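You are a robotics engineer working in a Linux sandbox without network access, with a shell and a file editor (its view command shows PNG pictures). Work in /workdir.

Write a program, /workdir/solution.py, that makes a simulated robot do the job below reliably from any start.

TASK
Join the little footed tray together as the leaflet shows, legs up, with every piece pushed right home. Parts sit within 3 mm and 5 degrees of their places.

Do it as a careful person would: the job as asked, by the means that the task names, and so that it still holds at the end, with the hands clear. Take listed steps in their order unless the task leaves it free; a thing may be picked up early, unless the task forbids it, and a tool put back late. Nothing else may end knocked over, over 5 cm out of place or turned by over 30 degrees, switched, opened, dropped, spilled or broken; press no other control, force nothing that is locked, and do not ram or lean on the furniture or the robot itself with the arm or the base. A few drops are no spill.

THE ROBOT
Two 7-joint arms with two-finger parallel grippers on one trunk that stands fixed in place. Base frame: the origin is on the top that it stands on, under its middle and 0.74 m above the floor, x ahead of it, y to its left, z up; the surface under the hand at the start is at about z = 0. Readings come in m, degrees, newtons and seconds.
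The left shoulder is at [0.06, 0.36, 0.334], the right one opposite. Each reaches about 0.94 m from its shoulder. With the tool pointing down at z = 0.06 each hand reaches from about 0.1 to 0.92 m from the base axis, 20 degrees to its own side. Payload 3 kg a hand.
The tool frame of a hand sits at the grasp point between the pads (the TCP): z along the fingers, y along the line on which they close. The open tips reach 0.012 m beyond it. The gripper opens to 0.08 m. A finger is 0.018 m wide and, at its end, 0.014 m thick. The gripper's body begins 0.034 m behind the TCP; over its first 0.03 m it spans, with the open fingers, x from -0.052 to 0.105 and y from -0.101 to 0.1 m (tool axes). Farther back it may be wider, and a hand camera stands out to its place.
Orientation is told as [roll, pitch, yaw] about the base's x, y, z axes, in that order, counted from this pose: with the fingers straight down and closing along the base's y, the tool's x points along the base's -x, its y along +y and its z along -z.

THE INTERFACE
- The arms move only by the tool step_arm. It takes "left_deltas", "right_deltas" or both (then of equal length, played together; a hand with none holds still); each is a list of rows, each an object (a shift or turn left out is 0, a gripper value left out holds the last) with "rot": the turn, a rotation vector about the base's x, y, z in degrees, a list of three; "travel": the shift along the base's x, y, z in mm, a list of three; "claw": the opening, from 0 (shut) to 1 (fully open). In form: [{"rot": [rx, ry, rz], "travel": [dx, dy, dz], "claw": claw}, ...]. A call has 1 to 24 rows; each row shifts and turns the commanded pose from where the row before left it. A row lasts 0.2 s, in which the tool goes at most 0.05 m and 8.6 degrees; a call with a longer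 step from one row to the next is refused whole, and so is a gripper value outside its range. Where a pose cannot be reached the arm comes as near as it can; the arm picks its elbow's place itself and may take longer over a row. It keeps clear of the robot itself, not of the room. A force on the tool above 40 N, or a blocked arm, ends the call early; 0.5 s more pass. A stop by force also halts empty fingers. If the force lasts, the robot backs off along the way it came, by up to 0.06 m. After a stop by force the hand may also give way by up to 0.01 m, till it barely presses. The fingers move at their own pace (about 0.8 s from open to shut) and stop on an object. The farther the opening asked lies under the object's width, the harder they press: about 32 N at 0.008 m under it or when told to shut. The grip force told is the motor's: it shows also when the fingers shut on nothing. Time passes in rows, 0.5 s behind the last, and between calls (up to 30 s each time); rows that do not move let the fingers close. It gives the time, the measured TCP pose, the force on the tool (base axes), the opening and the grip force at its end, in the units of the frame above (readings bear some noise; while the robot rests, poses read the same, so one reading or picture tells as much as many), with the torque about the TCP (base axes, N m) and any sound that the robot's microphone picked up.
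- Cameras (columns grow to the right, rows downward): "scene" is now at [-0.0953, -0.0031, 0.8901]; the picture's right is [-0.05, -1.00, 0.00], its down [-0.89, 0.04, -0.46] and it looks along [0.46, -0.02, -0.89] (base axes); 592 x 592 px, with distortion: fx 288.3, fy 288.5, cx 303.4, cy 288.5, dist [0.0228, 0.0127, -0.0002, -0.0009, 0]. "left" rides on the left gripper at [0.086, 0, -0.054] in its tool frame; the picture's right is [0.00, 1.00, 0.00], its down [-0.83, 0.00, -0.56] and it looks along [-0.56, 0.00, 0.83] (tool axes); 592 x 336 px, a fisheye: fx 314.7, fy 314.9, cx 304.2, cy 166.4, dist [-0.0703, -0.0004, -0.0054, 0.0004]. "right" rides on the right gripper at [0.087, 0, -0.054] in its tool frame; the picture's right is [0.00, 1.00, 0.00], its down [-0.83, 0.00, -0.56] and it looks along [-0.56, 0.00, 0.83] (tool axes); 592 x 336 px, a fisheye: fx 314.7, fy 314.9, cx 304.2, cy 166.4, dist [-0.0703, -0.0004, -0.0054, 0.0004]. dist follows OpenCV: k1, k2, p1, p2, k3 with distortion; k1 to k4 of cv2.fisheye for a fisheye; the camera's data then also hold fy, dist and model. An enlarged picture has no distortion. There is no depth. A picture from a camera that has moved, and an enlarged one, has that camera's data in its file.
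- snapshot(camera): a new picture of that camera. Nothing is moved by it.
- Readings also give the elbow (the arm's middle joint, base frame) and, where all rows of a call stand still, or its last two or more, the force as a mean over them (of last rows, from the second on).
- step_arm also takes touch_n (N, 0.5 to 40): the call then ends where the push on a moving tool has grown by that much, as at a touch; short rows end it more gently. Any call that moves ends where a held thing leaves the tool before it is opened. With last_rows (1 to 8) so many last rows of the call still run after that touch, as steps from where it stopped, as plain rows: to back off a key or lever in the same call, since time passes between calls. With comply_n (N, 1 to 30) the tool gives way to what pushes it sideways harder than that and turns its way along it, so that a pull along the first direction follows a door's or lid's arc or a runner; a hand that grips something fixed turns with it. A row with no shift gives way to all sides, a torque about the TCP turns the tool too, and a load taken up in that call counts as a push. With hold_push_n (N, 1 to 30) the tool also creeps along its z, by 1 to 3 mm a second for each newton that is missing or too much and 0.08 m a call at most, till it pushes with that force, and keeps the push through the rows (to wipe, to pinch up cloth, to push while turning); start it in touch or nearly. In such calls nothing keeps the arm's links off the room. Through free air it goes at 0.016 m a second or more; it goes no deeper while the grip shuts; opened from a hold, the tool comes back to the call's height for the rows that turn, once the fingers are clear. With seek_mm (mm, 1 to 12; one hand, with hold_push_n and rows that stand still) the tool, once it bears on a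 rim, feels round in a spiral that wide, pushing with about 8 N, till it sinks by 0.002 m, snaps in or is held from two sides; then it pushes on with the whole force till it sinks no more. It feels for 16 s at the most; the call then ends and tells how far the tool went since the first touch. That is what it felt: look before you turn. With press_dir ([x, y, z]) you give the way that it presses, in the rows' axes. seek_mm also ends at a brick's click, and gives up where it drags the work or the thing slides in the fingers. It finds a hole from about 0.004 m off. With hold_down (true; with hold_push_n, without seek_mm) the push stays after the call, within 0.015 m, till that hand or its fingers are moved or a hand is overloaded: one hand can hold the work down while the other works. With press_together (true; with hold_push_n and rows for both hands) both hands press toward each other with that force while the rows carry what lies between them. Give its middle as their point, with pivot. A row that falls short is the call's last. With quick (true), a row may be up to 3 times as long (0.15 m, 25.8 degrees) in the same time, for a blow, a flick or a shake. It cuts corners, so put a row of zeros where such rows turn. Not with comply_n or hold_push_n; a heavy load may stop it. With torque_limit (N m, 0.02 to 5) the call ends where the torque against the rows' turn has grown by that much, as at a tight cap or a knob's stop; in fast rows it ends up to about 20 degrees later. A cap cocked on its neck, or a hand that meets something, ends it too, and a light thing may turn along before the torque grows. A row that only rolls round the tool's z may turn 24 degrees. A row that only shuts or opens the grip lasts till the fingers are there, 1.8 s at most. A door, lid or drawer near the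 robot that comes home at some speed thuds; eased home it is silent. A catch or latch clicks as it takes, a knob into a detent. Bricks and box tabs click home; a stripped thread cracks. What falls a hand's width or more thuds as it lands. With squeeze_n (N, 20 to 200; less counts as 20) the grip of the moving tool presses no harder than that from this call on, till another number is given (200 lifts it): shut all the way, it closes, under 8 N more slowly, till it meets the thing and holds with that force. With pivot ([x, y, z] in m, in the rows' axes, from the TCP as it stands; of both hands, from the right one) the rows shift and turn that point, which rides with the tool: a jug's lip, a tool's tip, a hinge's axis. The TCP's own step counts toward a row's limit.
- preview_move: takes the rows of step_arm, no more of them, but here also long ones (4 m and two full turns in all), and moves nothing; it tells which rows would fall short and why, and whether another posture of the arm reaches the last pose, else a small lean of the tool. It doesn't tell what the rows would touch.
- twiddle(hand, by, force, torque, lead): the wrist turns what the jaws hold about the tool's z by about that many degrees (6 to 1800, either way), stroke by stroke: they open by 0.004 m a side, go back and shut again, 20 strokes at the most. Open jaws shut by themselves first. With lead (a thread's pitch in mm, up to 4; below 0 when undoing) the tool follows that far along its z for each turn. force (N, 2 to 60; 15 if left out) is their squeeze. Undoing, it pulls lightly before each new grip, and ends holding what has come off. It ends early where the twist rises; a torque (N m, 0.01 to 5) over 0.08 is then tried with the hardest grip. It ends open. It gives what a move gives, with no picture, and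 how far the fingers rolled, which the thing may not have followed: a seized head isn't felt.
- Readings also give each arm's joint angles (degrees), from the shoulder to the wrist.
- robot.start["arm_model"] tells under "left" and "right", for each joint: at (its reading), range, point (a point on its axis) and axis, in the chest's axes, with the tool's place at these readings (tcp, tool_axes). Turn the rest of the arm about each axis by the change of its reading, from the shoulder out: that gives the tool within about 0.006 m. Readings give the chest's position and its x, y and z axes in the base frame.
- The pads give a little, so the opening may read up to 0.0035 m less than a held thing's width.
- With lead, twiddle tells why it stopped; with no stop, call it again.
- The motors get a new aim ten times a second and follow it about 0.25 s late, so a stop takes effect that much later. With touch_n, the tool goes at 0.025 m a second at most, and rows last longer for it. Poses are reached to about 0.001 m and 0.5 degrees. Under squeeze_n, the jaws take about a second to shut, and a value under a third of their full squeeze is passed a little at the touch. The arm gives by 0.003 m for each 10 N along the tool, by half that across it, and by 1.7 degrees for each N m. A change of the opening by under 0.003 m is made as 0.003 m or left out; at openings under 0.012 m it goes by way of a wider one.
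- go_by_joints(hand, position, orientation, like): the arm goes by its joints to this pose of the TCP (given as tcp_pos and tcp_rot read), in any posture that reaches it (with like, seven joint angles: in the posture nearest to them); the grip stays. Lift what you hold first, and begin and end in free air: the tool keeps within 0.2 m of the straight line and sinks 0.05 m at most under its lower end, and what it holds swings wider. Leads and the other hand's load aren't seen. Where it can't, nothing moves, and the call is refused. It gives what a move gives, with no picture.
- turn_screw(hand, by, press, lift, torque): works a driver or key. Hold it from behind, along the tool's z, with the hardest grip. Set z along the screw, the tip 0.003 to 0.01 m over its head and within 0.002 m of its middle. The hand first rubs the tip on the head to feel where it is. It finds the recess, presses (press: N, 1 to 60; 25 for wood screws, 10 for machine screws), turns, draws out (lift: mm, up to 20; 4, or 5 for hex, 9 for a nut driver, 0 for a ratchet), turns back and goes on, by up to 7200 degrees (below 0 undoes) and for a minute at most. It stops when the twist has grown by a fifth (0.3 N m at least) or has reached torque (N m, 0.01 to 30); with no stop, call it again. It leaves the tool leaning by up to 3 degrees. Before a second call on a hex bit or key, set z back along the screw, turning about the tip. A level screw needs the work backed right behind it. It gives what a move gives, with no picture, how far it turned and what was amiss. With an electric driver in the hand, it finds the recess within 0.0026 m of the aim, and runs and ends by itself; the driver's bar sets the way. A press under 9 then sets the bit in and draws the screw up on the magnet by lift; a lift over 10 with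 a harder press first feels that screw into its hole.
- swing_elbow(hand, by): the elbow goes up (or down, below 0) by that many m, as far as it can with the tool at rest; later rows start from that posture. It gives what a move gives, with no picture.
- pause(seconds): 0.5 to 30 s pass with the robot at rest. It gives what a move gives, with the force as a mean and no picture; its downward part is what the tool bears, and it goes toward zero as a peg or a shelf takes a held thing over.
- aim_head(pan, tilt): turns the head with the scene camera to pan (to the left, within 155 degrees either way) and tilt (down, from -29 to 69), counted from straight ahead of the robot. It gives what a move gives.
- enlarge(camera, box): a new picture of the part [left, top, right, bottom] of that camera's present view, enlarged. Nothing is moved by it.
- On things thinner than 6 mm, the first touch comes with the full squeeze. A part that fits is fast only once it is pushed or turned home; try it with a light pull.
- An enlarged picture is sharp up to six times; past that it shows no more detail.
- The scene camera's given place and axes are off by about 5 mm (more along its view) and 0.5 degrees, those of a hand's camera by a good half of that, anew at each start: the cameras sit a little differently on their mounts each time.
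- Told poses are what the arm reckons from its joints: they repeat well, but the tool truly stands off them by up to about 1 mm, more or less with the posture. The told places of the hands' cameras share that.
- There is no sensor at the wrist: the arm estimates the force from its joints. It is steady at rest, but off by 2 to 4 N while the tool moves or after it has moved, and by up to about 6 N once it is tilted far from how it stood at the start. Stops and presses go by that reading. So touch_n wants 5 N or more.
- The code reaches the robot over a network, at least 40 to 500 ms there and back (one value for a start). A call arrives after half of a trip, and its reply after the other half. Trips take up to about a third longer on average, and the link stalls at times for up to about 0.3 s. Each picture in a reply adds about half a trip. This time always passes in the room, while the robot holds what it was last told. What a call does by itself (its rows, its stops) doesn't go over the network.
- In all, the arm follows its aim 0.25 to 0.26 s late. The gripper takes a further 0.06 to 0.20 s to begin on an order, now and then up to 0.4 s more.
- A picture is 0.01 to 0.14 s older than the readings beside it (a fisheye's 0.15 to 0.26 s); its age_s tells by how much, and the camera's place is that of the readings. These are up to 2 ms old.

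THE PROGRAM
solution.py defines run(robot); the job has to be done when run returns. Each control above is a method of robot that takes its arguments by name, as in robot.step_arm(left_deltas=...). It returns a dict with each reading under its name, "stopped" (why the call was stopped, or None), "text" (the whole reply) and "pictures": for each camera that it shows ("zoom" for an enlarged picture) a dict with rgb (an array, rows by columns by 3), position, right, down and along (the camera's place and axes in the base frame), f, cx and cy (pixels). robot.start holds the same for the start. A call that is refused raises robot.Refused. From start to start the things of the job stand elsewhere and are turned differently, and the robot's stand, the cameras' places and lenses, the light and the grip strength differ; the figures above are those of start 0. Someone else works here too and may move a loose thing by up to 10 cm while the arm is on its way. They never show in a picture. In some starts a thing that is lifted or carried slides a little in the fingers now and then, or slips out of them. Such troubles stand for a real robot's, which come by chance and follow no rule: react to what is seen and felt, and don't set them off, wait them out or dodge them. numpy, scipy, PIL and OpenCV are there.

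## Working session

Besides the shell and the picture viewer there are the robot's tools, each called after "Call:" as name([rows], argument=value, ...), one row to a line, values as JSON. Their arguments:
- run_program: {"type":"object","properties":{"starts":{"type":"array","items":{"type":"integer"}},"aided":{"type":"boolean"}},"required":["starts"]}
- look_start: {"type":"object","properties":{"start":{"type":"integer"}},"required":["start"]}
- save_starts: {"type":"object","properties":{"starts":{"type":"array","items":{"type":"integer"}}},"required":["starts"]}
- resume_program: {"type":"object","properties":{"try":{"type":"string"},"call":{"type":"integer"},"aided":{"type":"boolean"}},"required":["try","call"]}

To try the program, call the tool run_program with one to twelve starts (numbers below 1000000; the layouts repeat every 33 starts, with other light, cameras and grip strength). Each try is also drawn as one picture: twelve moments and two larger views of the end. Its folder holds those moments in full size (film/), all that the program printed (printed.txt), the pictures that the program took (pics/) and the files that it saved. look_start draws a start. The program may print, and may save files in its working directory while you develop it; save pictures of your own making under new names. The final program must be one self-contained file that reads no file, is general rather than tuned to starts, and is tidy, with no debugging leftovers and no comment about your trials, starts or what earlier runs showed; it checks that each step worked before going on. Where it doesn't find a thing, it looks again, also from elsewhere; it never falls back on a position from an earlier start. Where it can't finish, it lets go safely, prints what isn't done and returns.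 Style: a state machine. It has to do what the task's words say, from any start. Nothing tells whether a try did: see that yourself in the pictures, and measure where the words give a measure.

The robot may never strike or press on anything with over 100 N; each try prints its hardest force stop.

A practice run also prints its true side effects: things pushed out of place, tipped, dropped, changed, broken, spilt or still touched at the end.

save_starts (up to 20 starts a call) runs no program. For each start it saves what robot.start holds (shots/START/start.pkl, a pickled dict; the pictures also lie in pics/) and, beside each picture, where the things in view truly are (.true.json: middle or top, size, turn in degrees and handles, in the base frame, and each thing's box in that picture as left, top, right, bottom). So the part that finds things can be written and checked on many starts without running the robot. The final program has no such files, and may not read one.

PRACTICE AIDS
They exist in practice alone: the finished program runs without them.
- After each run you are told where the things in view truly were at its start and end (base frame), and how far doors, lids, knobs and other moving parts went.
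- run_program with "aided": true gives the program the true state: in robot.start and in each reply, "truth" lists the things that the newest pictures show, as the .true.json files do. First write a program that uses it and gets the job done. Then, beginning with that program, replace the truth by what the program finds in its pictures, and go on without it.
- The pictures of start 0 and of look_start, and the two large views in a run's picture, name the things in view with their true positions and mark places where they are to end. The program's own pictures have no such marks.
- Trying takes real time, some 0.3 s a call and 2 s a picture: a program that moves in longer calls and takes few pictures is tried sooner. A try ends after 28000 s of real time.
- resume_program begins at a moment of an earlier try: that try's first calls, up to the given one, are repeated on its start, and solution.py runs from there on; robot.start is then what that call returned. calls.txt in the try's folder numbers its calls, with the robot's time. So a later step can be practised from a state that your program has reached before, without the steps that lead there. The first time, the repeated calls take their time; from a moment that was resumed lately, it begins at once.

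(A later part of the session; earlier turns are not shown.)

Call:
run_program(starts=[36,37,38,39,40,41,42,43,44,45], aided=true)

```text
start 36: the program ran to its end; ended at 1918 s after 998 calls; force stops 0; side effects: none; picture: runs/028_start36/film.png
truly, at the start (base frame, m): footed tray panel middle [0.539, -0.009, 0.01], turned 92.0 degrees; square leg middle [0.533, -0.238, 0.07], turned 87.0 degrees; square leg middle [0.509, 0.198, 0.07], turned 92.0 degrees; square leg middle [0.525, -0.438, 0.07], turned 87.0 degrees; square leg middle [0.503, 0.398, 0.07], turned 92.0 degrees; long apron middle [0.582, -0.34, 0.028], turned 87.0 degrees; short apron middle [0.639, -0.342, 0.028], turned 87.0 degrees; long stretcher middle [0.472, -0.335, 0.022], turned 87.0 degrees; foot runner middle [0.405, -0.442, 0.018], turned -79.0 degrees; long apron middle [0.559, 0.3, 0.028], turned 92.0 degrees; short apron middle [0.616, 0.301, 0.028], turned 92.0 degrees; long stretcher middle [0.449, 0.297, 0.022], turned 92.0 degrees; foot runner middle [0.388, 0.295, 0.023], turned 92.0 degrees; second footed tray board middle [0.504, 0.298, 0.009], turned 92.0 degrees; first footed tray board middle [0.527, -0.338, 0.009], turned 87.0 degrees
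truly, at the end (base frame, m): footed tray panel middle [0.539, -0.01, 0.01], turned 92.0 degrees; square leg middle [0.613, -0.11, 0.072], turned 92.0 degrees; square leg middle [0.466, 0.091, 0.072], turned 2.0 degrees; square leg middle [0.473, -0.115, 0.072], turned 92.0 degrees; square leg middle [0.606, 0.095, 0.072], turned 92.0 degrees; long apron middle [0.609, -0.007, 0.032], turned 92.0 degrees; short apron middle [0.543, -0.113, 0.032], turned 2.0 degrees; long stretcher middle [0.61, -0.007, 0.081], turned 92.0 degrees; foot runner middle [0.543, -0.113, 0.127], turned -178.0 degrees; long apron middle [0.469, -0.012, 0.032], turned 92.0 degrees; short apron middle [0.536, 0.093, 0.032], turned -178.0 degrees; long stretcher middle [0.47, -0.012, 0.081], turned 92.0 degrees; foot runner middle [0.536, 0.093, 0.127], turned 2.0 degrees
Setback: the left arm was stopped: test drop of a short apron.
Setback: the right arm was stopped: test drop of a short apron.
Setback: the left arm was stopped: test drop of a leg.
Setback: the foot runner does not come up freely.
The tray is joined.
339 heard: thud

start 37: the program ran to its end; ended at 1487 s after 731 calls; force stops 0; side effects: none; picture: runs/028_start37/film.png
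truly, at the start (base frame, m): footed tray panel middle [0.536, 0.058, 0.01], turned -174.0 degrees; square leg middle [0.568, -0.12, 0.07], turned 91.0 degrees; square leg middle [0.557, 0.288, 0.07], turned 83.0 degrees; square leg middle [0.573, -0.319, 0.07], turned 91.0 degrees; square leg middle [0.581, 0.487, 0.07], turned 83.0 degrees; long apron middle [0.624, -0.218, 0.028], turned 91.0 degrees; short apron middle [0.681, -0.217, 0.028], turned 91.0 degrees; long stretcher middle [0.514, -0.221, 0.022], turned 91.0 degrees; foot runner middle [0.419, -0.186, 0.016], turned -69.0 degrees; long apron middle [0.621, 0.381, 0.028], turned 83.0 degrees; short apron middle [0.678, 0.375, 0.028], turned 83.0 degrees; long stretcher middle [0.512, 0.395, 0.022], turned 83.0 degrees; foot runner middle [0.436, 0.437, 0.019], turned -97.0 degrees; second footed tray board middle [0.567, 0.388, 0.009], turned 83.0 degrees; first footed tray board middle [0.569, -0.22, 0.009], turned 91.0 degrees; footed tray leaflet middle [0.223, 0.078, 0.133], turned 98.0 degrees
truly, at the end (base frame, m): footed tray panel middle [0.536, 0.058, 0.01], turned -174.0 degrees; square leg middle [0.646, -0.001, 0.072], turned 96.0 degrees; square leg middle [0.427, 0.117, 0.072], turned 96.0 degrees; square leg middle [0.441, -0.022, 0.072], turned 96.0 degrees; square leg middle [0.632, 0.138, 0.072], turned 96.0 degrees; long apron middle [0.544, -0.012, 0.032], turned 6.0 degrees; short apron middle [0.434, 0.048, 0.032], turned 96.0 degrees; long stretcher middle [0.544, -0.011, 0.081], turned 6.0 degrees; foot runner middle [0.434, 0.047, 0.127], turned -84.0 degrees; long apron middle [0.529, 0.128, 0.032], turned 6.0 degrees; short apron middle [0.639, 0.069, 0.032], turned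 96.0 degrees; long stretcher middle [0.53, 0.128, 0.081], turned -174.0 degrees; foot runner middle [0.639, 0.069, 0.127], turned -84.0 degrees
Setback: the right arm was stopped: test drop of a long apron.
Setback: the left arm was stopped: test drop of a long apron.
Setback: the left arm was stopped: test drop of a foot runner.
The tray is joined.
121 heard: thud
193 heard: thud
1272 heard: thud

start 38: the program ran to its end; ended at 1942 s after 1002 calls; force stops 0; side effects: none; picture: runs/028_start38/film.png
truly, at the start (base frame, m): footed tray panel middle [0.51, 0.01, 0.01], turned -1.0 degrees; square leg middle [0.576, -0.182, 0.07], turned 91.0 degrees; square leg middle [0.573, 0.25, 0.07], turned 90.0 degrees; square leg middle [0.579, -0.382, 0.07], turned 91.0 degrees; square leg middle [0.574, 0.45, 0.07], turned 90.0 degrees; long apron middle [0.631, -0.281, 0.028], turned 91.0 degrees; short apron middle [0.688, -0.28, 0.028], turned 91.0 degrees; long stretcher middle [0.521, -0.282, 0.022], turned 91.0 degrees; foot runner middle [0.46, -0.283, 0.023], turned 91.0 degrees; long apron middle [0.626, 0.35, 0.028], turned 90.0 degrees; short apron middle [0.683, 0.35, 0.028], turned 90.0 degrees; long stretcher middle [0.516, 0.35, 0.022], turned 90.0 degrees; foot runner middle [0.455, 0.351, 0.023], turned 90.0 degrees; first footed tray board middle [0.576, -0.282, 0.009], turned 91.0 degrees; second footed tray board middle [0.571, 0.35, 0.009], turned 90.0 degrees; footed tray leaflet middle [0.219, 0.068, 0.133], turned 79.0 degrees
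truly, at the end (base frame, m): footed tray panel middle [0.495, -0.016, 0.01], turned 0.0 degrees; square leg middle [0.392, -0.085, 0.072], turned 89.0 degrees; square leg middle [0.393, 0.055, 0.072], turned -91.0 degrees; square leg middle [0.598, -0.086, 0.072], turned -90.0 degrees; square leg middle [0.599, 0.053, 0.072], turned 90.0 degrees; long apron middle [0.495, -0.086, 0.032], turned 180.0 degrees; short apron middle [0.598, -0.017, 0.032], turned 90.0 degrees; long stretcher middle [0.495, -0.086, 0.081], turned -1.0 degrees; foot runner middle [0.598, -0.016, 0.127], turned 90.0 degrees; long apron middle [0.496, 0.054, 0.032], turned 180.0 degrees; short apron middle [0.392, -0.015, 0.032], turned 89.0 degrees; long stretcher middle [0.496, 0.054, 0.081], turned 180.0 degrees; foot runner middle [0.393, -0.015, 0.127], turned 89.0 degrees
Setback: the right arm was stopped: stopped in row 4 (right hand): the held thing left the
Setback: the left arm was stopped: stopped in row 4 (left hand): the held thing left the t
Setback: the long apron is not in the fingers as it was.
Setback: the long apron is not in the fingers as it was.
Setback: a joined leg is not where it was.
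The tray is joined.
494 heard: thud
764 heard: thud
994 heard: thud

start 39: the program ran to its end; ended at 1992 s after 805 calls; force stops 0; side effects: none; picture: runs/028_start39/film.png
truly, at the start (base frame, m): footed tray panel middle [0.52, -0.06, 0.01], turned 90.0 degrees; square leg middle [0.577, -0.27, 0.07], turned 87.0 degrees; square leg middle [0.558, 0.131, 0.07], turned 92.0 degrees; square leg middle [0.566, -0.47, 0.07], turned 87.0 degrees; square leg middle [0.55, 0.331, 0.07], turned 92.0 degrees; long apron middle [0.625, -0.373, 0.028], turned 87.0 degrees; short apron middle [0.682, -0.376, 0.028], turned 87.0 degrees; long stretcher middle [0.515, -0.367, 0.022], turned 87.0 degrees; foot runner middle [0.431, -0.306, 0.015], turned -79.0 degrees; long apron middle [0.607, 0.233, 0.028], turned 92.0 degrees; short apron middle [0.664, 0.235, 0.028], turned 92.0 degrees; long stretcher middle [0.497, 0.228, 0.022], turned 92.0 degrees; foot runner middle [0.396, 0.274, 0.012], turned -93.0 degrees; second footed tray board middle [0.552, 0.231, 0.009], turned 92.0 degrees; first footed tray board middle [0.57, -0.37, 0.009], turned 87.0 degrees
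truly, at the end (base frame, m): footed tray panel middle [0.52, -0.06, 0.01], turned 90.0 degrees; square leg middle [0.577, -0.27, 0.07], turned 87.0 degrees; square leg middle [0.558, 0.131, 0.07], turned 92.0 degrees; square leg middle [0.566, -0.47, 0.07], turned 87.0 degrees; square leg middle [0.55, 0.331, 0.07], turned 92.0 degrees; long apron middle [0.59, -0.06, 0.032], turned 90.0 degrees; short apron middle [0.682, -0.376, 0.028], turned 87.0 degrees; long stretcher middle [0.515, -0.367, 0.022], turned 87.0 degrees; foot runner middle [0.431, -0.306, 0.015], turned -79.0 degrees; long apron middle [0.582, 0.233, 0.012], turned 94.0 degrees; short apron middle [0.664, 0.235, 0.028], turned 92.0 degrees; long stretcher middle [0.497, 0.228, 0.022], turned 92.0 degrees; foot runner middle [0.396, 0.274, 0.012], turned -93.0 degrees
Setback: the left arm was stopped: test drop of a long apron.
Setback: no hand can take a long apron.
Setback: no hand can take a long apron.
Setback: no hand can take a long apron.
Setback: no hand can take a long apron.
Not joined: 1 x long apron, 2 x short apron, 4 x leg, 2 x stretcher, 2 x foot runner

start 40: the program ran to its end; ended at 1297 s after 638 calls; force stops 0; side effects: none; picture: runs/028_start40/film.png
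truly, at the start (base frame, m): footed tray panel middle [0.533, -0.082, 0.01], turned 93.0 degrees; square leg middle [0.557, -0.295, 0.07], turned 90.0 degrees; square leg middle [0.566, 0.135, 0.07], turned 93.0 degrees; square leg middle [0.556, -0.495, 0.07], turned 90.0 degrees; square leg middle [0.557, 0.335, 0.07], turned 93.0 degrees; long apron middle [0.609, -0.395, 0.028], turned 90.0 degrees; short apron middle [0.666, -0.396, 0.028], turned 90.0 degrees; long stretcher middle [0.499, -0.395, 0.022], turned 90.0 degrees; foot runner middle [0.438, -0.395, 0.023], turned 90.0 degrees; long apron middle [0.614, 0.238, 0.028], turned 93.0 degrees; short apron middle [0.671, 0.24, 0.028], turned 93.0 degrees; long stretcher middle [0.504, 0.233, 0.022], turned 93.0 degrees; foot runner middle [0.444, 0.23, 0.023], turned 93.0 degrees; second footed tray board middle [0.559, 0.235, 0.009], turned 93.0 degrees; first footed tray board middle [0.554, -0.395, 0.009], turned 90.0 degrees
truly, at the end (base frame, m): footed tray panel middle [0.533, -0.083, 0.01], turned 93.0 degrees; square leg middle [0.608, -0.182, 0.072], turned 93.0 degrees; square leg middle [0.598, 0.024, 0.072], turned 93.0 degrees; square leg middle [0.468, -0.189, 0.072], turned 93.0 degrees; square leg middle [0.459, 0.017, 0.072], turned 93.0 degrees; long apron middle [0.463, -0.086, 0.032], turned 93.0 degrees; short apron middle [0.528, 0.02, 0.032], turned 3.0 degrees; long stretcher middle [0.464, -0.086, 0.081], turned 93.0 degrees; foot runner middle [0.539, -0.185, 0.127], turned -177.0 degrees; long apron middle [0.603, -0.079, 0.032], turned 93.0 degrees; short apron middle [0.538, -0.185, 0.032], turned -177.0 degrees; long stretcher middle [0.604, -0.079, 0.081], turned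 93.0 degrees; foot runner middle [0.528, 0.02, 0.127], turned 3.0 degrees
Setback: the left arm was stopped: test drop of a long apron.
Setback: the right arm was stopped: test drop of a long apron.
Setback: the right arm was stopped: test drop of a foot runner.
The tray is joined.
129 heard: thud
194 heard: thud

start 41: the program ran to its end; ended at 1491 s after 799 calls; force stops 0; side effects: none; picture: runs/028_start41/film.png
truly, at the start (base frame, m): footed tray panel middle [0.551, -0.065, 0.01], turned 176.0 degrees; square leg middle [0.59, -0.266, 0.07], turned 88.0 degrees; square leg middle [0.542, 0.126, 0.07], turned 86.0 degrees; square leg middle [0.582, -0.466, 0.07], turned 88.0 degrees; square leg middle [0.557, 0.325, 0.07], turned 86.0 degrees; long apron middle [0.639, -0.368, 0.028], turned 88.0 degrees; short apron middle [0.696, -0.371, 0.028], turned 88.0 degrees; long stretcher middle [0.529, -0.364, 0.022], turned 88.0 degrees; foot runner middle [0.431, -0.425, 0.013], turned 75.0 degrees; long apron middle [0.602, 0.221, 0.028], turned 86.0 degrees; short apron middle [0.659, 0.217, 0.028], turned 86.0 degrees; long stretcher middle [0.492, 0.23, 0.022], turned 86.0 degrees; foot runner middle [0.431, 0.234, 0.023], turned 86.0 degrees; second footed tray board middle [0.547, 0.226, 0.009], turned 86.0 degrees; first footed tray board middle [0.584, -0.366, 0.009], turned 88.0 degrees; footed tray leaflet middle [0.177, 0.059, 0.133], turned 95.0 degrees
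truly, at the end (base frame, m): footed tray panel middle [0.552, -0.065, 0.01], turned 176.0 degrees; square leg middle [0.445, -0.127, 0.072], turned 86.0 degrees; square leg middle [0.66, -0.002, 0.072], turned 86.0 degrees; square leg middle [0.651, -0.141, 0.072], turned 86.0 degrees; square leg middle [0.454, 0.012, 0.072], turned 176.0 degrees; long apron middle [0.547, -0.134, 0.032], turned -4.0 degrees; short apron middle [0.655, -0.072, 0.032], turned 86.0 degrees; long stretcher middle [0.548, -0.134, 0.081], turned -4.0 degrees; foot runner middle [0.449, -0.057, 0.127], turned 86.0 degrees; long apron middle [0.557, 0.005, 0.032], turned 176.0 degrees; short apron middle [0.449, -0.058, 0.032], turned 86.0 degrees; long stretcher middle [0.557, 0.006, 0.081], turned 176.0 degrees; foot runner middle [0.655, -0.071, 0.127], turned 86.0 degrees
Setback: the right arm was stopped: test drop of a short apron.
Setback: the left arm was stopped: test drop of a leg.
Setback: the right arm was stopped: stopped in row 2 (right hand): the arm was blocked (up
Setback: the right arm was stopped: test drop of a stretcher.
Setback: the fingers missed the foot runner.
The tray is joined.
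271 heard: thud
768 the right upper arm leant on something, up to 40 N
769 the right upper arm leant on something, up to 7 N

start 42: the program ran to its end; ended at 1304 s after 717 calls; force stops 0; side effects: none; picture: runs/028_start42/film.png
truly, at the start (base frame, m): footed tray panel middle [0.507, 0.04, 0.01], turned 92.0 degrees; square leg middle [0.581, -0.161, 0.07], turned 85.0 degrees; square leg middle [0.55, 0.235, 0.07], turned 87.0 degrees; square leg middle [0.564, -0.361, 0.07], turned 85.0 degrees; square leg middle [0.559, 0.435, 0.07], turned 87.0 degrees; long apron middle [0.625, -0.265, 0.028], turned 85.0 degrees; short apron middle [0.682, -0.27, 0.028], turned 85.0 degrees; long stretcher middle [0.515, -0.256, 0.022], turned 85.0 degrees; foot runner middle [0.455, -0.251, 0.023], turned 85.0 degrees; long apron middle [0.607, 0.333, 0.028], turned 87.0 degrees; short apron middle [0.664, 0.33, 0.028], turned 87.0 degrees; long stretcher middle [0.497, 0.338, 0.022], turned 87.0 degrees; foot runner middle [0.396, 0.364, 0.007], turned -94.0 degrees; second footed tray board middle [0.552, 0.335, 0.009], turned 87.0 degrees; first footed tray board middle [0.57, -0.261, 0.009], turned 85.0 degrees; footed tray leaflet middle [0.22, 0.025, 0.133], turned 79.0 degrees
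truly, at the end (base frame, m): footed tray panel middle [0.509, 0.041, 0.01], turned 92.0 degrees; square leg middle [0.583, -0.06, 0.072], turned 92.0 degrees; square leg middle [0.436, 0.142, 0.072], turned 92.0 degrees; square leg middle [0.443, -0.064, 0.072], turned 92.0 degrees; square leg middle [0.576, 0.146, 0.072], turned 92.0 degrees; long apron middle [0.439, 0.039, 0.032], turned 92.0 degrees; short apron middle [0.512, -0.062, 0.032], turned 2.0 degrees; long stretcher middle [0.44, 0.039, 0.081], turned 92.0 degrees; foot runner middle [0.513, -0.062, 0.127], turned 2.0 degrees; long apron middle [0.579, 0.043, 0.032], turned 92.0 degrees; short apron middle [0.506, 0.144, 0.032], turned -178.0 degrees; long stretcher middle [0.579, 0.043, 0.081], turned 92.0 degrees; foot runner middle [0.506, 0.144, 0.127], turned 2.0 degrees
Setback: the left arm was stopped: test drop of a short apron.
Setback: the right arm was stopped: test drop of a short apron.
Setback: the fingers missed the short apron.
Setback: the right arm was stopped: test drop of a short apron.
The tray is joined.
262 heard: thud
376 heard: thud
555 heard: thud

start 43: the program ran to its end; ended at 1276 s after 687 calls; force stops 0; side effects: none; picture: runs/028_start43/film.png
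truly, at the start (base frame, m): footed tray panel middle [0.599, -0.055, 0.01], turned 176.0 degrees; square leg middle [0.546, -0.248, 0.07], turned 99.0 degrees; square leg middle [0.567, 0.146, 0.07], turned 100.0 degrees; square leg middle [0.578, -0.446, 0.07], turned 99.0 degrees; square leg middle [0.531, 0.343, 0.07], turned 100.0 degrees; long apron middle [0.614, -0.339, 0.028], turned 99.0 degrees; short apron middle [0.67, -0.33, 0.028], turned 99.0 degrees; long stretcher middle [0.506, -0.356, 0.022], turned 99.0 degrees; foot runner middle [0.41, -0.391, 0.013], turned -64.0 degrees; long apron middle [0.601, 0.254, 0.028], turned 100.0 degrees; short apron middle [0.657, 0.264, 0.028], turned 100.0 degrees; long stretcher middle [0.493, 0.234, 0.022], turned 100.0 degrees; foot runner middle [0.436, 0.178, 0.023], turned 82.0 degrees; first footed tray board middle [0.56, -0.347, 0.009], turned 99.0 degrees; second footed tray board middle [0.547, 0.244, 0.009], turned 100.0 degrees
truly, at the end (base frame, m): footed tray panel middle [0.599, -0.056, 0.01], turned 176.0 degrees; square leg middle [0.492, -0.118, 0.072], turned 176.0 degrees; square leg middle [0.706, 0.007, 0.072], turned 86.0 degrees; square leg middle [0.697, -0.133, 0.072], turned 86.0 degrees; square leg middle [0.501, 0.022, 0.072], turned 86.0 degrees; long apron middle [0.594, -0.125, 0.032], turned -4.0 degrees; short apron middle [0.702, -0.063, 0.032], turned 86.0 degrees; long stretcher middle [0.595, -0.126, 0.081], turned -4.0 degrees; foot runner middle [0.702, -0.063, 0.127], turned -94.0 degrees; long apron middle [0.604, 0.014, 0.032], turned 176.0 degrees; short apron middle [0.496, -0.048, 0.032], turned 86.0 degrees; long stretcher middle [0.604, 0.014, 0.081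], turned -4.0 degrees; foot runner middle [0.497, -0.048, 0.127], turned -94.0 degrees
Setback: the right arm was stopped: test drop of a leg.
Setback: the right arm was stopped: test drop of a stretcher.
Setback: the right arm was stopped: test drop of a foot runner.
The tray is joined.
822 heard: thud

start 44: the program ran to its end; ended at 1329 s after 674 calls; force stops 0; side effects: none; picture: runs/028_start44/film.png
truly, at the start (base frame, m): footed tray panel middle [0.515, 0.021, 0.01], turned 71.0 degrees; square leg middle [0.55, -0.204, 0.07], turned 91.0 degrees; square leg middle [0.575, 0.242, 0.07], turned 87.0 degrees; square leg middle [0.552, -0.404, 0.07], turned 91.0 degrees; square leg middle [0.585, 0.442, 0.07], turned 87.0 degrees; long apron middle [0.604, -0.304, 0.028], turned 91.0 degrees; short apron middle [0.661, -0.303, 0.028], turned 91.0 degrees; long stretcher middle [0.494, -0.305, 0.022], turned 91.0 degrees; foot runner middle [0.427, -0.286, 0.023], turned 80.0 degrees; long apron middle [0.633, 0.34, 0.028], turned 87.0 degrees; short apron middle [0.69, 0.337, 0.028], turned 87.0 degrees; long stretcher middle [0.523, 0.345, 0.022], turned 87.0 degrees; foot runner middle [0.441, 0.292, 0.02], turned -72.0 degrees; first footed tray board middle [0.549, -0.305, 0.009], turned 91.0 degrees; second footed tray board middle [0.578, 0.342, 0.009], turned 87.0 degrees
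truly, at the end (base frame, m): footed tray panel middle [0.515, 0.021, 0.01], turned 71.0 degrees; square leg middle [0.416, -0.053, 0.072], turned 71.0 degrees; square leg middle [0.616, 0.095, 0.072], turned 71.0 degrees; square leg middle [0.548, -0.099, 0.072], turned 71.0 degrees; square leg middle [0.483, 0.141, 0.072], turned -19.0 degrees; long apron middle [0.449, 0.044, 0.032], turned 71.0 degrees; short apron middle [0.482, -0.076, 0.032], turned 161.0 degrees; long stretcher middle [0.581, -0.002, 0.081], turned 71.0 degrees; foot runner middle [0.482, -0.076, 0.127], turned 161.0 degrees; long apron middle [0.582, -0.002, 0.032], turned 71.0 degrees; short apron middle [0.549, 0.118, 0.032], turned 161.0 degrees; long stretcher middle [0.45, 0.044, 0.081], turned 71.0 degrees; foot runner middle [0.55, 0.118, 0.127], turned -19.0 degrees
Setback: the right arm was stopped: test drop of a long apron.
Setback: the right arm was stopped: test drop of a leg.
Setback: the right arm was stopped: it fell short.
Setback: the right arm was stopped: test drop of a foot runner.
The tray is joined.
118 heard: thud
610 heard: thud
1032 heard: thud

start 45: the program ran to its end; ended at 1132 s after 683 calls; force stops 0; side effects: none; picture: runs/028_start45/film.png
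truly, at the start (base frame, m): footed tray panel middle [0.612, 0.058, 0.01], turned 85.0 degrees; square leg middle [0.585, -0.168, 0.07], turned 89.0 degrees; square leg middle [0.568, 0.257, 0.07], turned 91.0 degrees; square leg middle [0.581, -0.368, 0.07], turned 89.0 degrees; square leg middle [0.563, 0.457, 0.07], turned 91.0 degrees; long apron middle [0.636, -0.269, 0.028], turned 89.0 degrees; short apron middle [0.693, -0.27, 0.028], turned 89.0 degrees; long stretcher middle [0.526, -0.267, 0.022], turned 89.0 degrees; foot runner middle [0.428, -0.235, 0.011], turned -90.0 degrees; long apron middle [0.619, 0.359, 0.028], turned 91.0 degrees; short apron middle [0.676, 0.36, 0.028], turned 91.0 degrees; long stretcher middle [0.509, 0.356, 0.022], turned 91.0 degrees; foot runner middle [0.448, 0.354, 0.023], turned 91.0 degrees; first footed tray board middle [0.581, -0.268, 0.009], turned 89.0 degrees; second footed tray board middle [0.564, 0.357, 0.009], turned 91.0 degrees; footed tray leaflet middle [0.241, -0.012, 0.133], turned 73.0 degrees
truly, at the end (base frame, m): footed tray panel middle [0.612, 0.059, 0.01], turned 85.0 degrees; square leg middle [0.533, -0.038, 0.072], turned 85.0 degrees; square leg middle [0.691, 0.155, 0.072], turned 85.0 degrees; square leg middle [0.673, -0.05, 0.072], turned 85.0 degrees; square leg middle [0.551, 0.167, 0.072], turned 85.0 degrees; long apron middle [0.542, 0.065, 0.032], turned 85.0 degrees; short apron middle [0.603, -0.044, 0.032], turned -5.0 degrees; long stretcher middle [0.542, 0.064, 0.081], turned 85.0 degrees; foot runner middle [0.603, -0.044, 0.127], turned -5.0 degrees; long apron middle [0.682, 0.052, 0.032], turned 85.0 degrees; short apron middle [0.621, 0.161, 0.032], turned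 175.0 degrees; long stretcher middle [0.681, 0.052, 0.081], turned 85.0 degrees; foot runner middle [0.621, 0.161, 0.127], turned 175.0 degrees
Setback: the left arm was stopped: test drop of a long apron.
Setback: the right arm was stopped: test drop of a leg.
Setback: the right arm was stopped: test drop of a stretcher.
The tray is joined.
108 heard: thud
```

```bash
cd /workdir && ls && wc -l src/*.py && ls runs | tail -20 && cat build.sh
```

```text
build.sh
cases
collect.py
exp.py
gb.sh
m1.py
m2.py
m3.py
m4.py
m5.py
m6.py
m7.py
pics
runs
shots
solution.py
src
src_v1
src_v2
src_v3
src_v4
src_v5
start0
t1.py
t10.py
t11.py
t12.py
t13.py
t14.py
t15.py
t16.py
t17.py
t18.py
t19.py
t2.py
t20.py
t21.py
t22.py
t23.py
t3.py
t30.py
t31.py
t32.py
t33.py
t4.py
t5.py
t6.py
t7.py
t8.py
t9.py
tools
view
   294 src/a_geometry.py
   105 src/b_kinds.py
   290 src/c_vision.py
   146 src/d_hunt.py
   252 src/e_arm.py
   414 src/f_plan.py
   501 src/g_states.py
    86 src/z_dev.py
  2088 total
025_start28
025_start29
025_start30
025_start31
025_start32
025_start33
025_start34
025_start35
026_start31
027_start31
028_start36
028_start37
028_start38
028_start39
028_start40
028_start41
028_start42
028_start43
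028_start44
028_start45
#!/bin/bash
# build.sh [dev|final] [extra.py]
cd /workdir
if [ "$1" = final ]; then cat src/[a-y]_*.py > solution.py; else cat src/[a-y]_*.py src/z_dev.py $2 > solution.py; fi
python -c "import solution" && wc -l solution.py
```

```bash
cd /workdir && cat src/f_plan.py
```

```text
# ---------------------------------------------------------------------------------------------
# Planning: which hand takes which piece, how, and where to
# ---------------------------------------------------------------------------------------------

MAX_STRAIN = 3.0  # beyond it, the robot is not even asked whether it reaches a pose
SAFE_HEIGHT = 155.0  # of the tool: its fingers are then above every piece, wherever it stands
PALM_ROOM, FINGER_ROOM, TRAVEL_ROOM = 4.0, 1.2, 18.0
GRIP_SLACK = 2.2  # how much of that room a grip may lose by turning out other than planned
LOAD_ROOM = 30.0  # round a carried piece, which may slide in the fingers
HOME = 1.8  # how far above its place a piece may seem to be and still count as right home

Grasp = namedtuple('Grasp', 'cost tool hold opening')
Seat = namedtuple('Seat', 'place goal')  # the goal is the piece's pose in the panel's frame
Job = namedtuple('Job', 'arm piece grasp target place', defaults=(None, None))  # the target is a tool pose
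Handover = namedtuple('Handover', 'where grasp')  # the piece's pose in the air; the taker's grasp there
CELL = 5.0
GRID = np.stack(np.meshgrid(np.arange(0, 1000, CELL), np.arange(-900, 900, CELL), indexing='ij'), -1)
DICE = np.random.default_rng(0)


def up_to(count, items):
    return itertools.islice(items, count)


def raised(frame, height):
    return shift(z=max(height - frame[2, 3], 0)) @ frame


def stand_off(tool):
    """Where the hand stops to look before it goes in along its own axis."""
    return tool @ shift(z=-np.clip((SAFE_HEIGHT - tool[2, 3]) / max(-tool[2, 2], 0.3), 70, 170))


def righted(kind, where, hold):
    """The pose of a piece that leans in its holder or its joint, once the fingers have stood it up."""
    closing = where[:3, :3] @ hold.axis
    if not kind.footed or where[2, 2] < 0.9 or hold.axis is Z:
        return where
    return pose(where[:3, 3], (swing(closing, closing * [1, 1, 0]) @ where)[:3, :3])


def squared(grip, hold, askew=False):
    """A piece's pose in the tool's frame, once the fingers have squared it up between them."""
    point, axis = transform(grip, hold.point), grip[:3, :3] @ hold.axis
    aligned = axis * [0, 1, 1] if askew else np.sign(axis[1]) * Y
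    return shift(*point * [1, 0, 1]) @ swing(axis, aligned) @ shift(*-point) @ grip


def grasps(kind, where):
    """Ways to take a piece at this pose from above, whether or not there is room for them."""
    found = []
    for hold, sign in itertools.product(kind.holds, (1, -1)):
        frame = righted(kind, where, hold)
        closing = sign * frame[:3, :3] @ hold.axis
        slope = abs(90 - angle_between(closing, Z))
        if slope > 50:
            continue
        for ease in (0, 0.35, 0.7, 1) if slope > 4 else (0,):
            across = unit(closing * [1, 1, 1 - ease])
            down = unit(across * across[2] - Z)
            upright = pose(transform(frame, hold.point), np.c_[np.cross(across, down), across, down])
            blind = hold.point[0] * (frame[:3, 0] @ upright[:3, 0]) < 0
            found += [Grasp(hold.cost + blind + abs(pitch) / 150 + ease * slope / 30,
                            upright @ turn(Y, pitch), hold, hold.width + 20)
                      for pitch in (0, -15, 15, -30, 30, -45, 45, -58, 58)]
    return found


def fitted_in(arm, grasp, piece, obstacles):
    """The grasp as deep and as wide open as there is room for; None if there is none."""
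    width, pinched = grasp.hold.width, Piece(piece.kind, righted(piece.kind, piece.pose, grasp.hold))
    near = [thing for thing in obstacles if clearance(fingers_shape(50), grasp.tool, [thing]) < 60]
    for tool in (grasp.tool @ shift(z=-back) for back in range(15)):
        if (clearance(fingers_shape(width), tool, near) < FINGER_ROOM
                or any(clearance(pad, tool, [pinched]) > -0.2 for pad in pad_shapes(width))):
            continue
        way_in = [tool @ shift(z=-distance) for distance in (0, 15, 35, 60, 100)]
        for spare in (20, 30, 13, 8):
            if clearance(fingers_shape(width + spare), way_in, near + [piece]) >= FINGER_ROOM:
                way_out = [shift(z=height) @ tool for height in (30, 70, 130)]
                if min(arm.room(way_in + way_out, obstacles), arm.room(way_in, [piece])) < PALM_ROOM:
                    return None
                return grasp._replace(tool=tool, opening=width + spare)
    return None


def has_room(arm, tool, width, obstacles, slack=0.0):
    """Whether the hand can come down to this pose and open there."""
    way = [shift(z=height) @ tool for height in (0, 20, 45, 80, 130)]
    return (clearance(fingers_shape(round(width) + 14), way, obstacles) >= FINGER_ROOM - slack
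            and arm.room(way, obstacles) >= PALM_ROOM - slack)


def lift_strain(arm, tools):
    """The strain at the tool poses and above them, whichever is more."""
    return np.maximum(arm.strain(tools), arm.strain(shift(z=110) @ tools))


def grip_of(job):
    """The piece's pose in the tool's frame, once it is grasped."""
    return squared(inverse(job.grasp.tool) @ job.piece.pose, job.grasp.hold)


def hesitation(piece):
    """A random cost that grows with the failures at a piece, so that other ways get their turn."""
    return piece.failures * DICE.uniform(0.1, 0.5)


def on_grid(values, points):
    """The values of a map over GRID under the points."""
    cells = np.clip(np.round((points[..., :2] - GRID[0, 0]) / CELL).astype(int), 0, np.array(values.shape) - 1)
    return values[cells[..., 0], cells[..., 1]]


def rest_poses(piece, grip, width):
    """A held piece lowered to the ground at the origin: on a face that the fingers leave free, or as it hangs."""
    hanging, length = TOOL_DOWN @ grip, piece.kind.long_axis
    level = swing(piece.pose[:3, :3] @ length, piece.pose[:3, :3] @ length * [1, 1, 0]) @ piece.pose
    faces = [face for face in np.r_[np.eye(3), -np.eye(3)] if face @ length == 0 or face @ length * length[2] > 0]
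    poses = [swing(hanging[:3, :3] @ face, Z) @ hanging for face in faces]
    for where in sorted(poses, key=lambda where: lean(where @ inverse(grip)))[:2] + [level]:
        corners = transform(where, piece.shape.corners)
        where = shift(*-corners.mean(0)[:2], -corners[:, 2].min()) @ where
        jutting = 2 * FINGER_ROOM - clearance(fingers_shape(round(width) + 14), where @ inverse(grip), [TABLE])
        if jutting < 16:
            yield shift(z=max(jutting, 0)) @ where


def fingertip_poses(thing):
    """Tool poses that set the shut fingertips on top of a thing, the most central and upright first."""
    frame, length = thing.pose @ lengthwise(thing), np.ptp(thing.shape.corners, axis=0).max()
    for share, pitch, yaw in itertools.product((0, -0.2, 0.2, -0.35, 0.35), (0, -25, 25), range(0, 360, 30)):
        above = transform(frame, share * length * X) + 200 * Z
        top = above - cast(above, -Z[None], [thing])[0][0] * Z
        if np.isfinite(top).all():
            yield (shift(*top) @ turn(Z, heading(frame[:, 0]) + yaw) @ TOOL_DOWN @ turn(Y, pitch)
                   @ shift(9 * np.sign(pitch), 0, -FINGER_TIP))


def meeting_poses(giver, taker, giver_tool, taker_tool):
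    """Poses in the air for a piece with two tools on it (given in its frame), easiest first."""
    wrists = [transform(tool, -200 * Z) for tool in (giver_tool, taker_tool)]
    up = unit(-giver_tool[:3, 2] - taker_tool[:3, 2])
    leftward = unit(np.cross(np.cross(up, (wrists[0] - wrists[1]) * giver.sign), up))
    frame = pose((giver_tool[:3, 3] + taker_tool[:3, 3]) / 2, np.c_[np.cross(leftward, up), leftward, up])
    poses = np.array([shift(x, y, z) @ turn(Z, yaw) @ inverse(frame) for x in (560, 480, 400) for y in (-90, 0, 90)
                      for z in (230, 330) for yaw in (-25, 0, 25)])
    strains = np.maximum(giver.strain(poses @ giver_tool), taker.strain(poses @ taker_tool))
    return [poses[n] for n in np.argsort(strains + poses[:, 2, 3] / 2000) if strains[n] < 0.8]


def hands_part(giver_tool, giver_gap, taker_tool, taker_gap):
    """Whether two hands on one piece keep clear of each other, also on their ways in and out."""
    for tool, gap, other, other_gap in ((giver_tool, giver_gap, taker_tool, taker_gap),
                                        (taker_tool, taker_gap, giver_tool, giver_gap)):
        way = [tool @ shift(z=-distance) for distance in (0, 20, 45, 80)]
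        still = [Thing('palm', PALM, other), Thing('fingers', fingers_shape(round(other_gap)), other)]
        if min(clearance(shape, way, still) for shape in (PALM, fingers_shape(round(gap)))) < 6:
            return False
    return True


class Bench:
    """What is known to be where, and what follows from it for the hands."""

    def __init__(self):
        self.panel, self.boards, self.leaflet, self.pieces = None, [], None, []

    def things(self, *without):
        everything = [self.panel, self.leaflet] + self.boards + [p for p in self.pieces if not p.lost]
        return [thing for thing in everything if thing and thing not in without]

    def obstacles(self, *without):
        return self.things(*without) + [TRUNK, TABLE]

    def tray(self):
        return [self.panel] + [piece for piece in self.pieces if piece.place is not None]

    def stocked(self, board):
        """The board with the pieces that are still on their stands."""
        return [board] + [piece for piece in self.loose()
                          if any(coincide(piece, piece.pose, board.pose @ where, 4, 8) for where in piece.kind.shelf)]

    def lost(self, kind=None):
        return [piece for piece in self.pieces if piece.lost and kind in (None, piece.kind)]

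    def strays(self):
        """The loose pieces that lie on the tray."""
        space = Thing('tray', TRAY_SPACE, self.panel.pose)
        return [piece for piece in self.loose() if clearance(piece.shape, piece.pose, [space]) < 0]

    def loose(self, kind=None):
        return [p for p in self.pieces if p.place is None and not p.lost and kind in (None, p.kind)]

    def seats(self, kind):
        taken = [piece.place for piece in self.pieces if piece.kind is kind]
        return [Seat(place, where @ spin) for place, where in enumerate(kind.places) if place not in taken
                for spin in kind.symmetries]

    def vacancies(self, kind):
        """The poses of the free places and of the empty stands."""
        stands = [board.pose @ where for board in self.boards for where in kind.shelf]
        return ([self.panel.pose @ seat.goal for seat in self.seats(kind)[::len(kind.symmetries)]]
                + [where for where in stands if not any(coincide(p, p.pose, where) for p in self.loose(kind))])

    def next_kind(self):
        return next((kind for kind in LEAFLET_ORDER if self.seats(kind)), None)

    def misfit(self, piece):
        """The seat nearest to where the piece is, and how far its worst corner is from there."""
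        kind, local = piece.kind, inverse(self.panel.pose) @ piece.pose
        seats = [Seat(place, where @ spin) for place, where in enumerate(kind.places) for spin in kind.symmetries]
        errors = [transform(local, kind.shape.corners) - transform(seat.goal, kind.shape.corners) for seat in seats]
        best = int(np.argmin([np.linalg.norm(error, axis=1).max() for error in errors]))
        return seats[best], errors[best]

    def seat_of(self, piece, height, top=np.inf):
        """The seat that the piece is in: no corner (up to its own height top) is more than height above home."""
        seat, errors = self.misfit(piece)
        errors = errors[piece.shape.corners[:, 2] < top]
        inside = np.linalg.norm(errors[:, :2], axis=1).max() < 5.0 and -3.5 < errors[:, 2].max() < height
        return seat if inside and not piece.lost else None

    def joint_of(self, piece):
        """The seat in whose joint a piece of the present step sticks, be it askew or not right home."""
        return self.seat_of(piece, piece.kind.bite, top=15) if piece.kind is self.next_kind() else None

    def book(self, piece, height=HOME):
        """Notes whether the piece is joined: that is, whether it sits right home in a place."""
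        seat, piece.place = self.seat_of(piece, height), None
        if seat:
            piece.place, piece.pose = seat.place, self.panel.pose @ seat.goal

    def burdens(self, piece):
        """The other loose pieces that are in the way of lifting this one."""
        lifted = [shift(z=height) @ piece.pose for height in (6, 15, 30)]
        return [other for other in self.loose() if other is not piece and clearance(piece.shape, lifted, [other]) < -1.5]

    def blockers(self, arms, piece):
        """The loose pieces that lie on a piece, or without which it could be taken."""
        near = [other for other in self.loose() if other is not piece and clearance(piece.shape, piece.pose, [other]) < 95]
        return self.burdens(piece) or [other for other in near if any(self.takings(arms, [piece], other))]

    def seat_strains(self, arm, kind, grips):
        """The free seats, the tool's pose at each for each grip, and the strain there."""
        seats = self.seats(kind)
        tools = self.panel.pose @ np.array([seat.goal for seat in seats]) @ inverse(grips)[:, None]
        return seats, tools, lift_strain(arm, tools)

    def placements(self, arm, piece, grip, width, preferred=None, slack=0.0):
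        """The seats that a piece can be brought to with this grip, with the tool's pose there, best first."""
        seats, (tools,), (strains,) = self.seat_strains(arm, piece.kind, [grip])
        costs = strains + [0.6 * (seat.place != preferred) for seat in seats]
        others = [other for other in self.loose() if other is not piece]
        return ((seats[n], tools[n]) for n in np.argsort(costs)
                if strains[n] < MAX_STRAIN and has_room(arm, tools[n], width, self.obstacles(piece), slack)
                and clearance(piece.shape, [shift(z=z) @ tools[n] @ grip for z in (0, 30, 60)], others) > 2)

    def ranked_jobs(self, arms, pieces):
        """Jobs that take a piece to a place in one go, cheapest first, whether or not there is room."""
        options, table = [], np.full((len(pieces), len(pieces[0].kind.places)), 12.0)
        for (row, piece), arm in itertools.product(enumerate(pieces), arms):
            ways = grasps(piece.kind, piece.pose)
            tools = np.array([grasp.tool for grasp in ways])
            seats, ends, strains = self.seat_strains(arm, piece.kind, inverse(tools) @ piece.pose)
            at_piece = lift_strain(arm, tools)[:, None]
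            costs = strains + at_piece + np.array([[grasp.cost + hesitation(piece)] for grasp in ways])
            costs += np.linalg.norm(ends[..., :3, 3] - tools[:, None, :3, 3], axis=2) / 1000
            costs += np.abs(tools[:, None, :3, 0] - ends[..., :3, 0]).sum(2) / 30 + lean(ends) / 70
            for way, number in np.argwhere(np.maximum(strains, at_piece) < MAX_STRAIN):
                place = seats[number].place
                options.append((costs[way, number], row, place, arm, ways[way]))
                table[row, place] = min(table[row, place], costs[way, number])
        shares = set(zip(*linear_sum_assignment(table ** 2)))
        options.sort(key=lambda option: option[0] + 0.6 * (option[1:3] not in shares))
        jobs = {}
        for _, row, place, arm, grasp in options:
            jobs.setdefault((arm, id(grasp)), Job(arm, pieces[row], grasp, place=place))
        return jobs.values()

    def feasible(self, jobs, *ignored):
        """Those of the jobs that the hand has room for, with their grasps fitted in."""
        for job in jobs:
            grasp = fitted_in(job.arm, job.grasp, job.piece, self.obstacles(job.piece, *ignored))
            if grasp:
                yield job._replace(grasp=grasp)

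    def takings(self, arms, pieces, *ignored):
        """Jobs that just take one of the pieces up, easiest first."""
        options = []
        for arm, piece in itertools.product(arms, pieces):
            ways = grasps(piece.kind, piece.pose)
            strains = lift_strain(arm, np.array([grasp.tool for grasp in ways]))
            options += [(strain + grasp.cost + hesitation(piece), Job(arm, piece, grasp))
                        for strain, grasp in zip(strains, ways) if strain < MAX_STRAIN]
        return self.feasible((job for _, job in sorted(options, key=lambda option: option[0])), *ignored)

    def jobs(self, arms, pieces):
        """Ways to go on with one of the pieces, best first: straight to its seat, by way of the other
        hand, by laying it or its neighbour elsewhere, or by dragging it to where it can be taken."""
        free = [piece for piece in pieces if not self.burdens(piece)]
        due = [piece for piece in free if piece.kind is self.next_kind()]
        for job in self.feasible(self.ranked_jobs(arms, due) if due else []):
            for _, tool in up_to(2, self.placements(job.arm, job.piece, grip_of(job), job.grasp.hold.width, job.place)):
                yield job._replace(target=tool)
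        for job in up_to(40, self.takings(arms, due)):
            taker = arms[job.arm is arms[0]]
            for where, _ in up_to(1, self.handovers(job.arm, taker, job.piece, grip_of(job), job.grasp.hold.width)):
                yield job._replace(target=where @ inverse(grip_of(job)))
        yield from self.clearings(arms, free)
        for piece in pieces:
            yield from self.clearings(arms, [other for other in self.blockers(arms, piece) if not self.burdens(other)])
        for piece in pieces:
            yield from self.draggings(arms, piece)

    def handovers(self, giver, taker, piece, grip, width):
        """Ways to pass a piece to the other hand such that this one can bring it to a seat."""
        ways_up = {round(spin[2, 2]): spin for spin in piece.kind.symmetries}.values()
        ways = [grasp._replace(tool=inverse(spin) @ grasp.tool) for spin in ways_up for grasp in grasps(piece.kind, spin)]
        _, tools, strains = self.seat_strains(taker, piece.kind, inverse([grasp.tool for grasp in ways]))
        costs = (strains + lean(tools) / 70).min(1) + [grasp.cost for grasp in ways]
        for grasp in (ways[n] for n in np.argsort(costs) if strains[n].min() < 1.2):
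            if (not hands_part(inverse(grip), width + 14, grasp.tool, grasp.opening)
                    or clearance(PALM, grasp.tool, [Thing('piece', piece.shape, np.eye(4))]) < PALM_ROOM
                    or not any(self.placements(taker, piece, inverse(grasp.tool), grasp.hold.width))):
                continue
            for meeting in meeting_poses(giver, taker, inverse(grip), grasp.tool)[:12]:
                hands = ((giver, meeting @ inverse(grip)), (taker, meeting @ grasp.tool))
                if all(arm.room([tool, tool @ shift(z=-90)], self.obstacles(piece)) > TRAVEL_ROOM for arm, tool in hands):
                    yield Handover(meeting, grasp._replace(tool=meeting @ grasp.tool))
                    break

    def on_table(self, points):
        """Whether the points are surely over the table: between the things that stand on it."""
        feet = [transform(thing.pose, thing.shape.corners)[:, :2] for thing in self.things(*self.pieces)]
        return Delaunay(np.concatenate(feet + [ARM_BASES])).find_simplex(points[..., :2]) >= 0

    def ground(self, piece):
        """Maps over GRID: the height, the way to the next step or the table's rim, and that to tall things."""
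        eye = 1e5 * Z
        rays = unit(np.c_[GRID.reshape(-1, 2), np.zeros(GRID.size // 2)] - eye)
        heights = (eye[2] + cast(eye, rays, self.obstacles(piece))[0] * rays[:, 2]).reshape(GRID.shape[:2])
        flat = self.on_table(GRID) & (heights < 9) & (ndimage.morphological_gradient(heights, 2) < 1)
        return heights, CELL * ndimage.distance_transform_edt(flat), CELL * ndimage.distance_transform_edt(heights < 45)

    def free_spots(self, arm, piece, grip, width):
        """Tool poses that lay a held piece in the open, on the table or on a board."""
        heights, margins, openness = self.ground(piece)
        points = np.r_[piece.shape.corners, inner_points(piece.shape, 40, DICE)]
        for rest in rest_poses(piece, grip, width):
            spots = np.array([turn(Z, yaw) @ rest for yaw in range(0, 360, 10)])[DICE.integers(36, size=20000)]
            spots[:, :3, 3] += DICE.choice(np.dstack([GRID, heights])[margins > 12], len(spots))
            under = points @ spots[:, :3, :3].transpose(0, 2, 1) + spots[:, None, :3, 3]
            margin, tools = on_grid(margins, under).min(1), spots @ inverse(grip)
            costs = lift_strain(arm, tools) + np.linalg.norm(spots[:, :2, 3] - piece.middle[:2], axis=1) / 900
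            costs -= np.minimum(margin, 35) / 50 + np.minimum(on_grid(openness, under).mean(1), 130) / 100
            for tool in tools[margin > 9][np.argsort(costs[margin > 9])[:250]]:
                if lift_strain(arm, tool) < MAX_STRAIN and has_room(arm, tool, width, self.obstacles(piece)):
                    yield tool

    def clearings(self, arms, pieces):
        """Jobs that lay one of the pieces elsewhere."""
        for job in up_to(10, self.takings(arms, pieces)):
            for tool in up_to(2, self.free_spots(job.arm, job.piece, grip_of(job), job.grasp.hold.width)):
                yield job._replace(target=tool)

    def carried_by(self, thing):
        """The thing with all that is joined to it."""
        return self.tray() if thing is self.panel else [thing]

    def frees(self, arms, piece, thing, move):
        """Whether the piece could be taken after that move of a thing."""
        group, before = self.carried_by(thing), thing.pose
        move_together(group, move @ before)
        freed = any(self.takings(arms, [piece]))
        move_together(group, before)
        return freed

    def draggings(self, arms, piece):
        """Jobs that draw the piece or the tray along under the shut fingertips, till the piece can be taken."""
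        for thing, distance in [(piece, 15), (piece, 30), (piece, 55), (piece, 80), (self.panel, 15), (self.panel, 30),
                                (piece, 120), (piece, 170)]:
            others = self.obstacles(*self.carried_by(thing))
            for bearing in heading((thing.pose @ lengthwise(thing))[:, 0]) + DICE.permutation(range(0, 360, 30)):
                move = shift(*turn(Z, bearing)[:3, 0] * distance)
                way = line_between(shift(z=3) @ thing.pose, shift(z=3) @ move @ thing.pose, 10)
                if (clearance(thing.shape, way, others) < 0 or not self.on_table(transform(move, thing.middle))
                        or not self.frees(arms, piece, thing, move)):
                    continue
                for tool, arm in itertools.product(fingertip_poses(thing), arms):
                    stops = line_between(tool, move @ tool, 20)
                    if (lift_strain(arm, np.array([tool] + stops)).max() < 1.2
                            and has_room(arm, tool, 0, self.obstacles(thing))
                            and all(has_room(arm, stop, 0, others) for stop in stops)):
                        yield Job(arm, thing, Grasp(0, tool, None, 0), move @ tool)
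                        break

    def viewpoints(self, arm, point, distance, count=3):
        """Tool poses from which the hand's camera sees a point, from directions far apart."""
        found = []
        for yaw in range(0, 360, 15):
            tool = shift(*point) @ turn(Z, yaw) @ TOOL_DOWN @ shift(*-(HAND_CAMERA + distance * HAND_CAMERA_AXIS))
            eye = transform(tool, HAND_CAMERA)
            walls = [thing for thing in (self.leaflet, TRUNK) if thing]
            if (arm.strain(tool) < 0.5 and cast(eye, unit(point - eye)[None], walls)[0][0] > distance
                    and min(arm.room([tool], self.obstacles()),
                            clearance(fingers_shape(80), tool, self.obstacles())) > TRAVEL_ROOM):
                found.append(tool)
        found.sort(key=lambda tool: arm.polar(tool)[5])
        chosen = [found[int(n)] for n in np.unique(np.linspace(0, len(found) - 1, count).round())] if found else []
        ends = [abs(arm.polar(tool)[5] - arm.polar(arm.aim)[5]) for tool in chosen]
        return chosen[::-1] if chosen and ends[-1] < ends[0] else chosen
```

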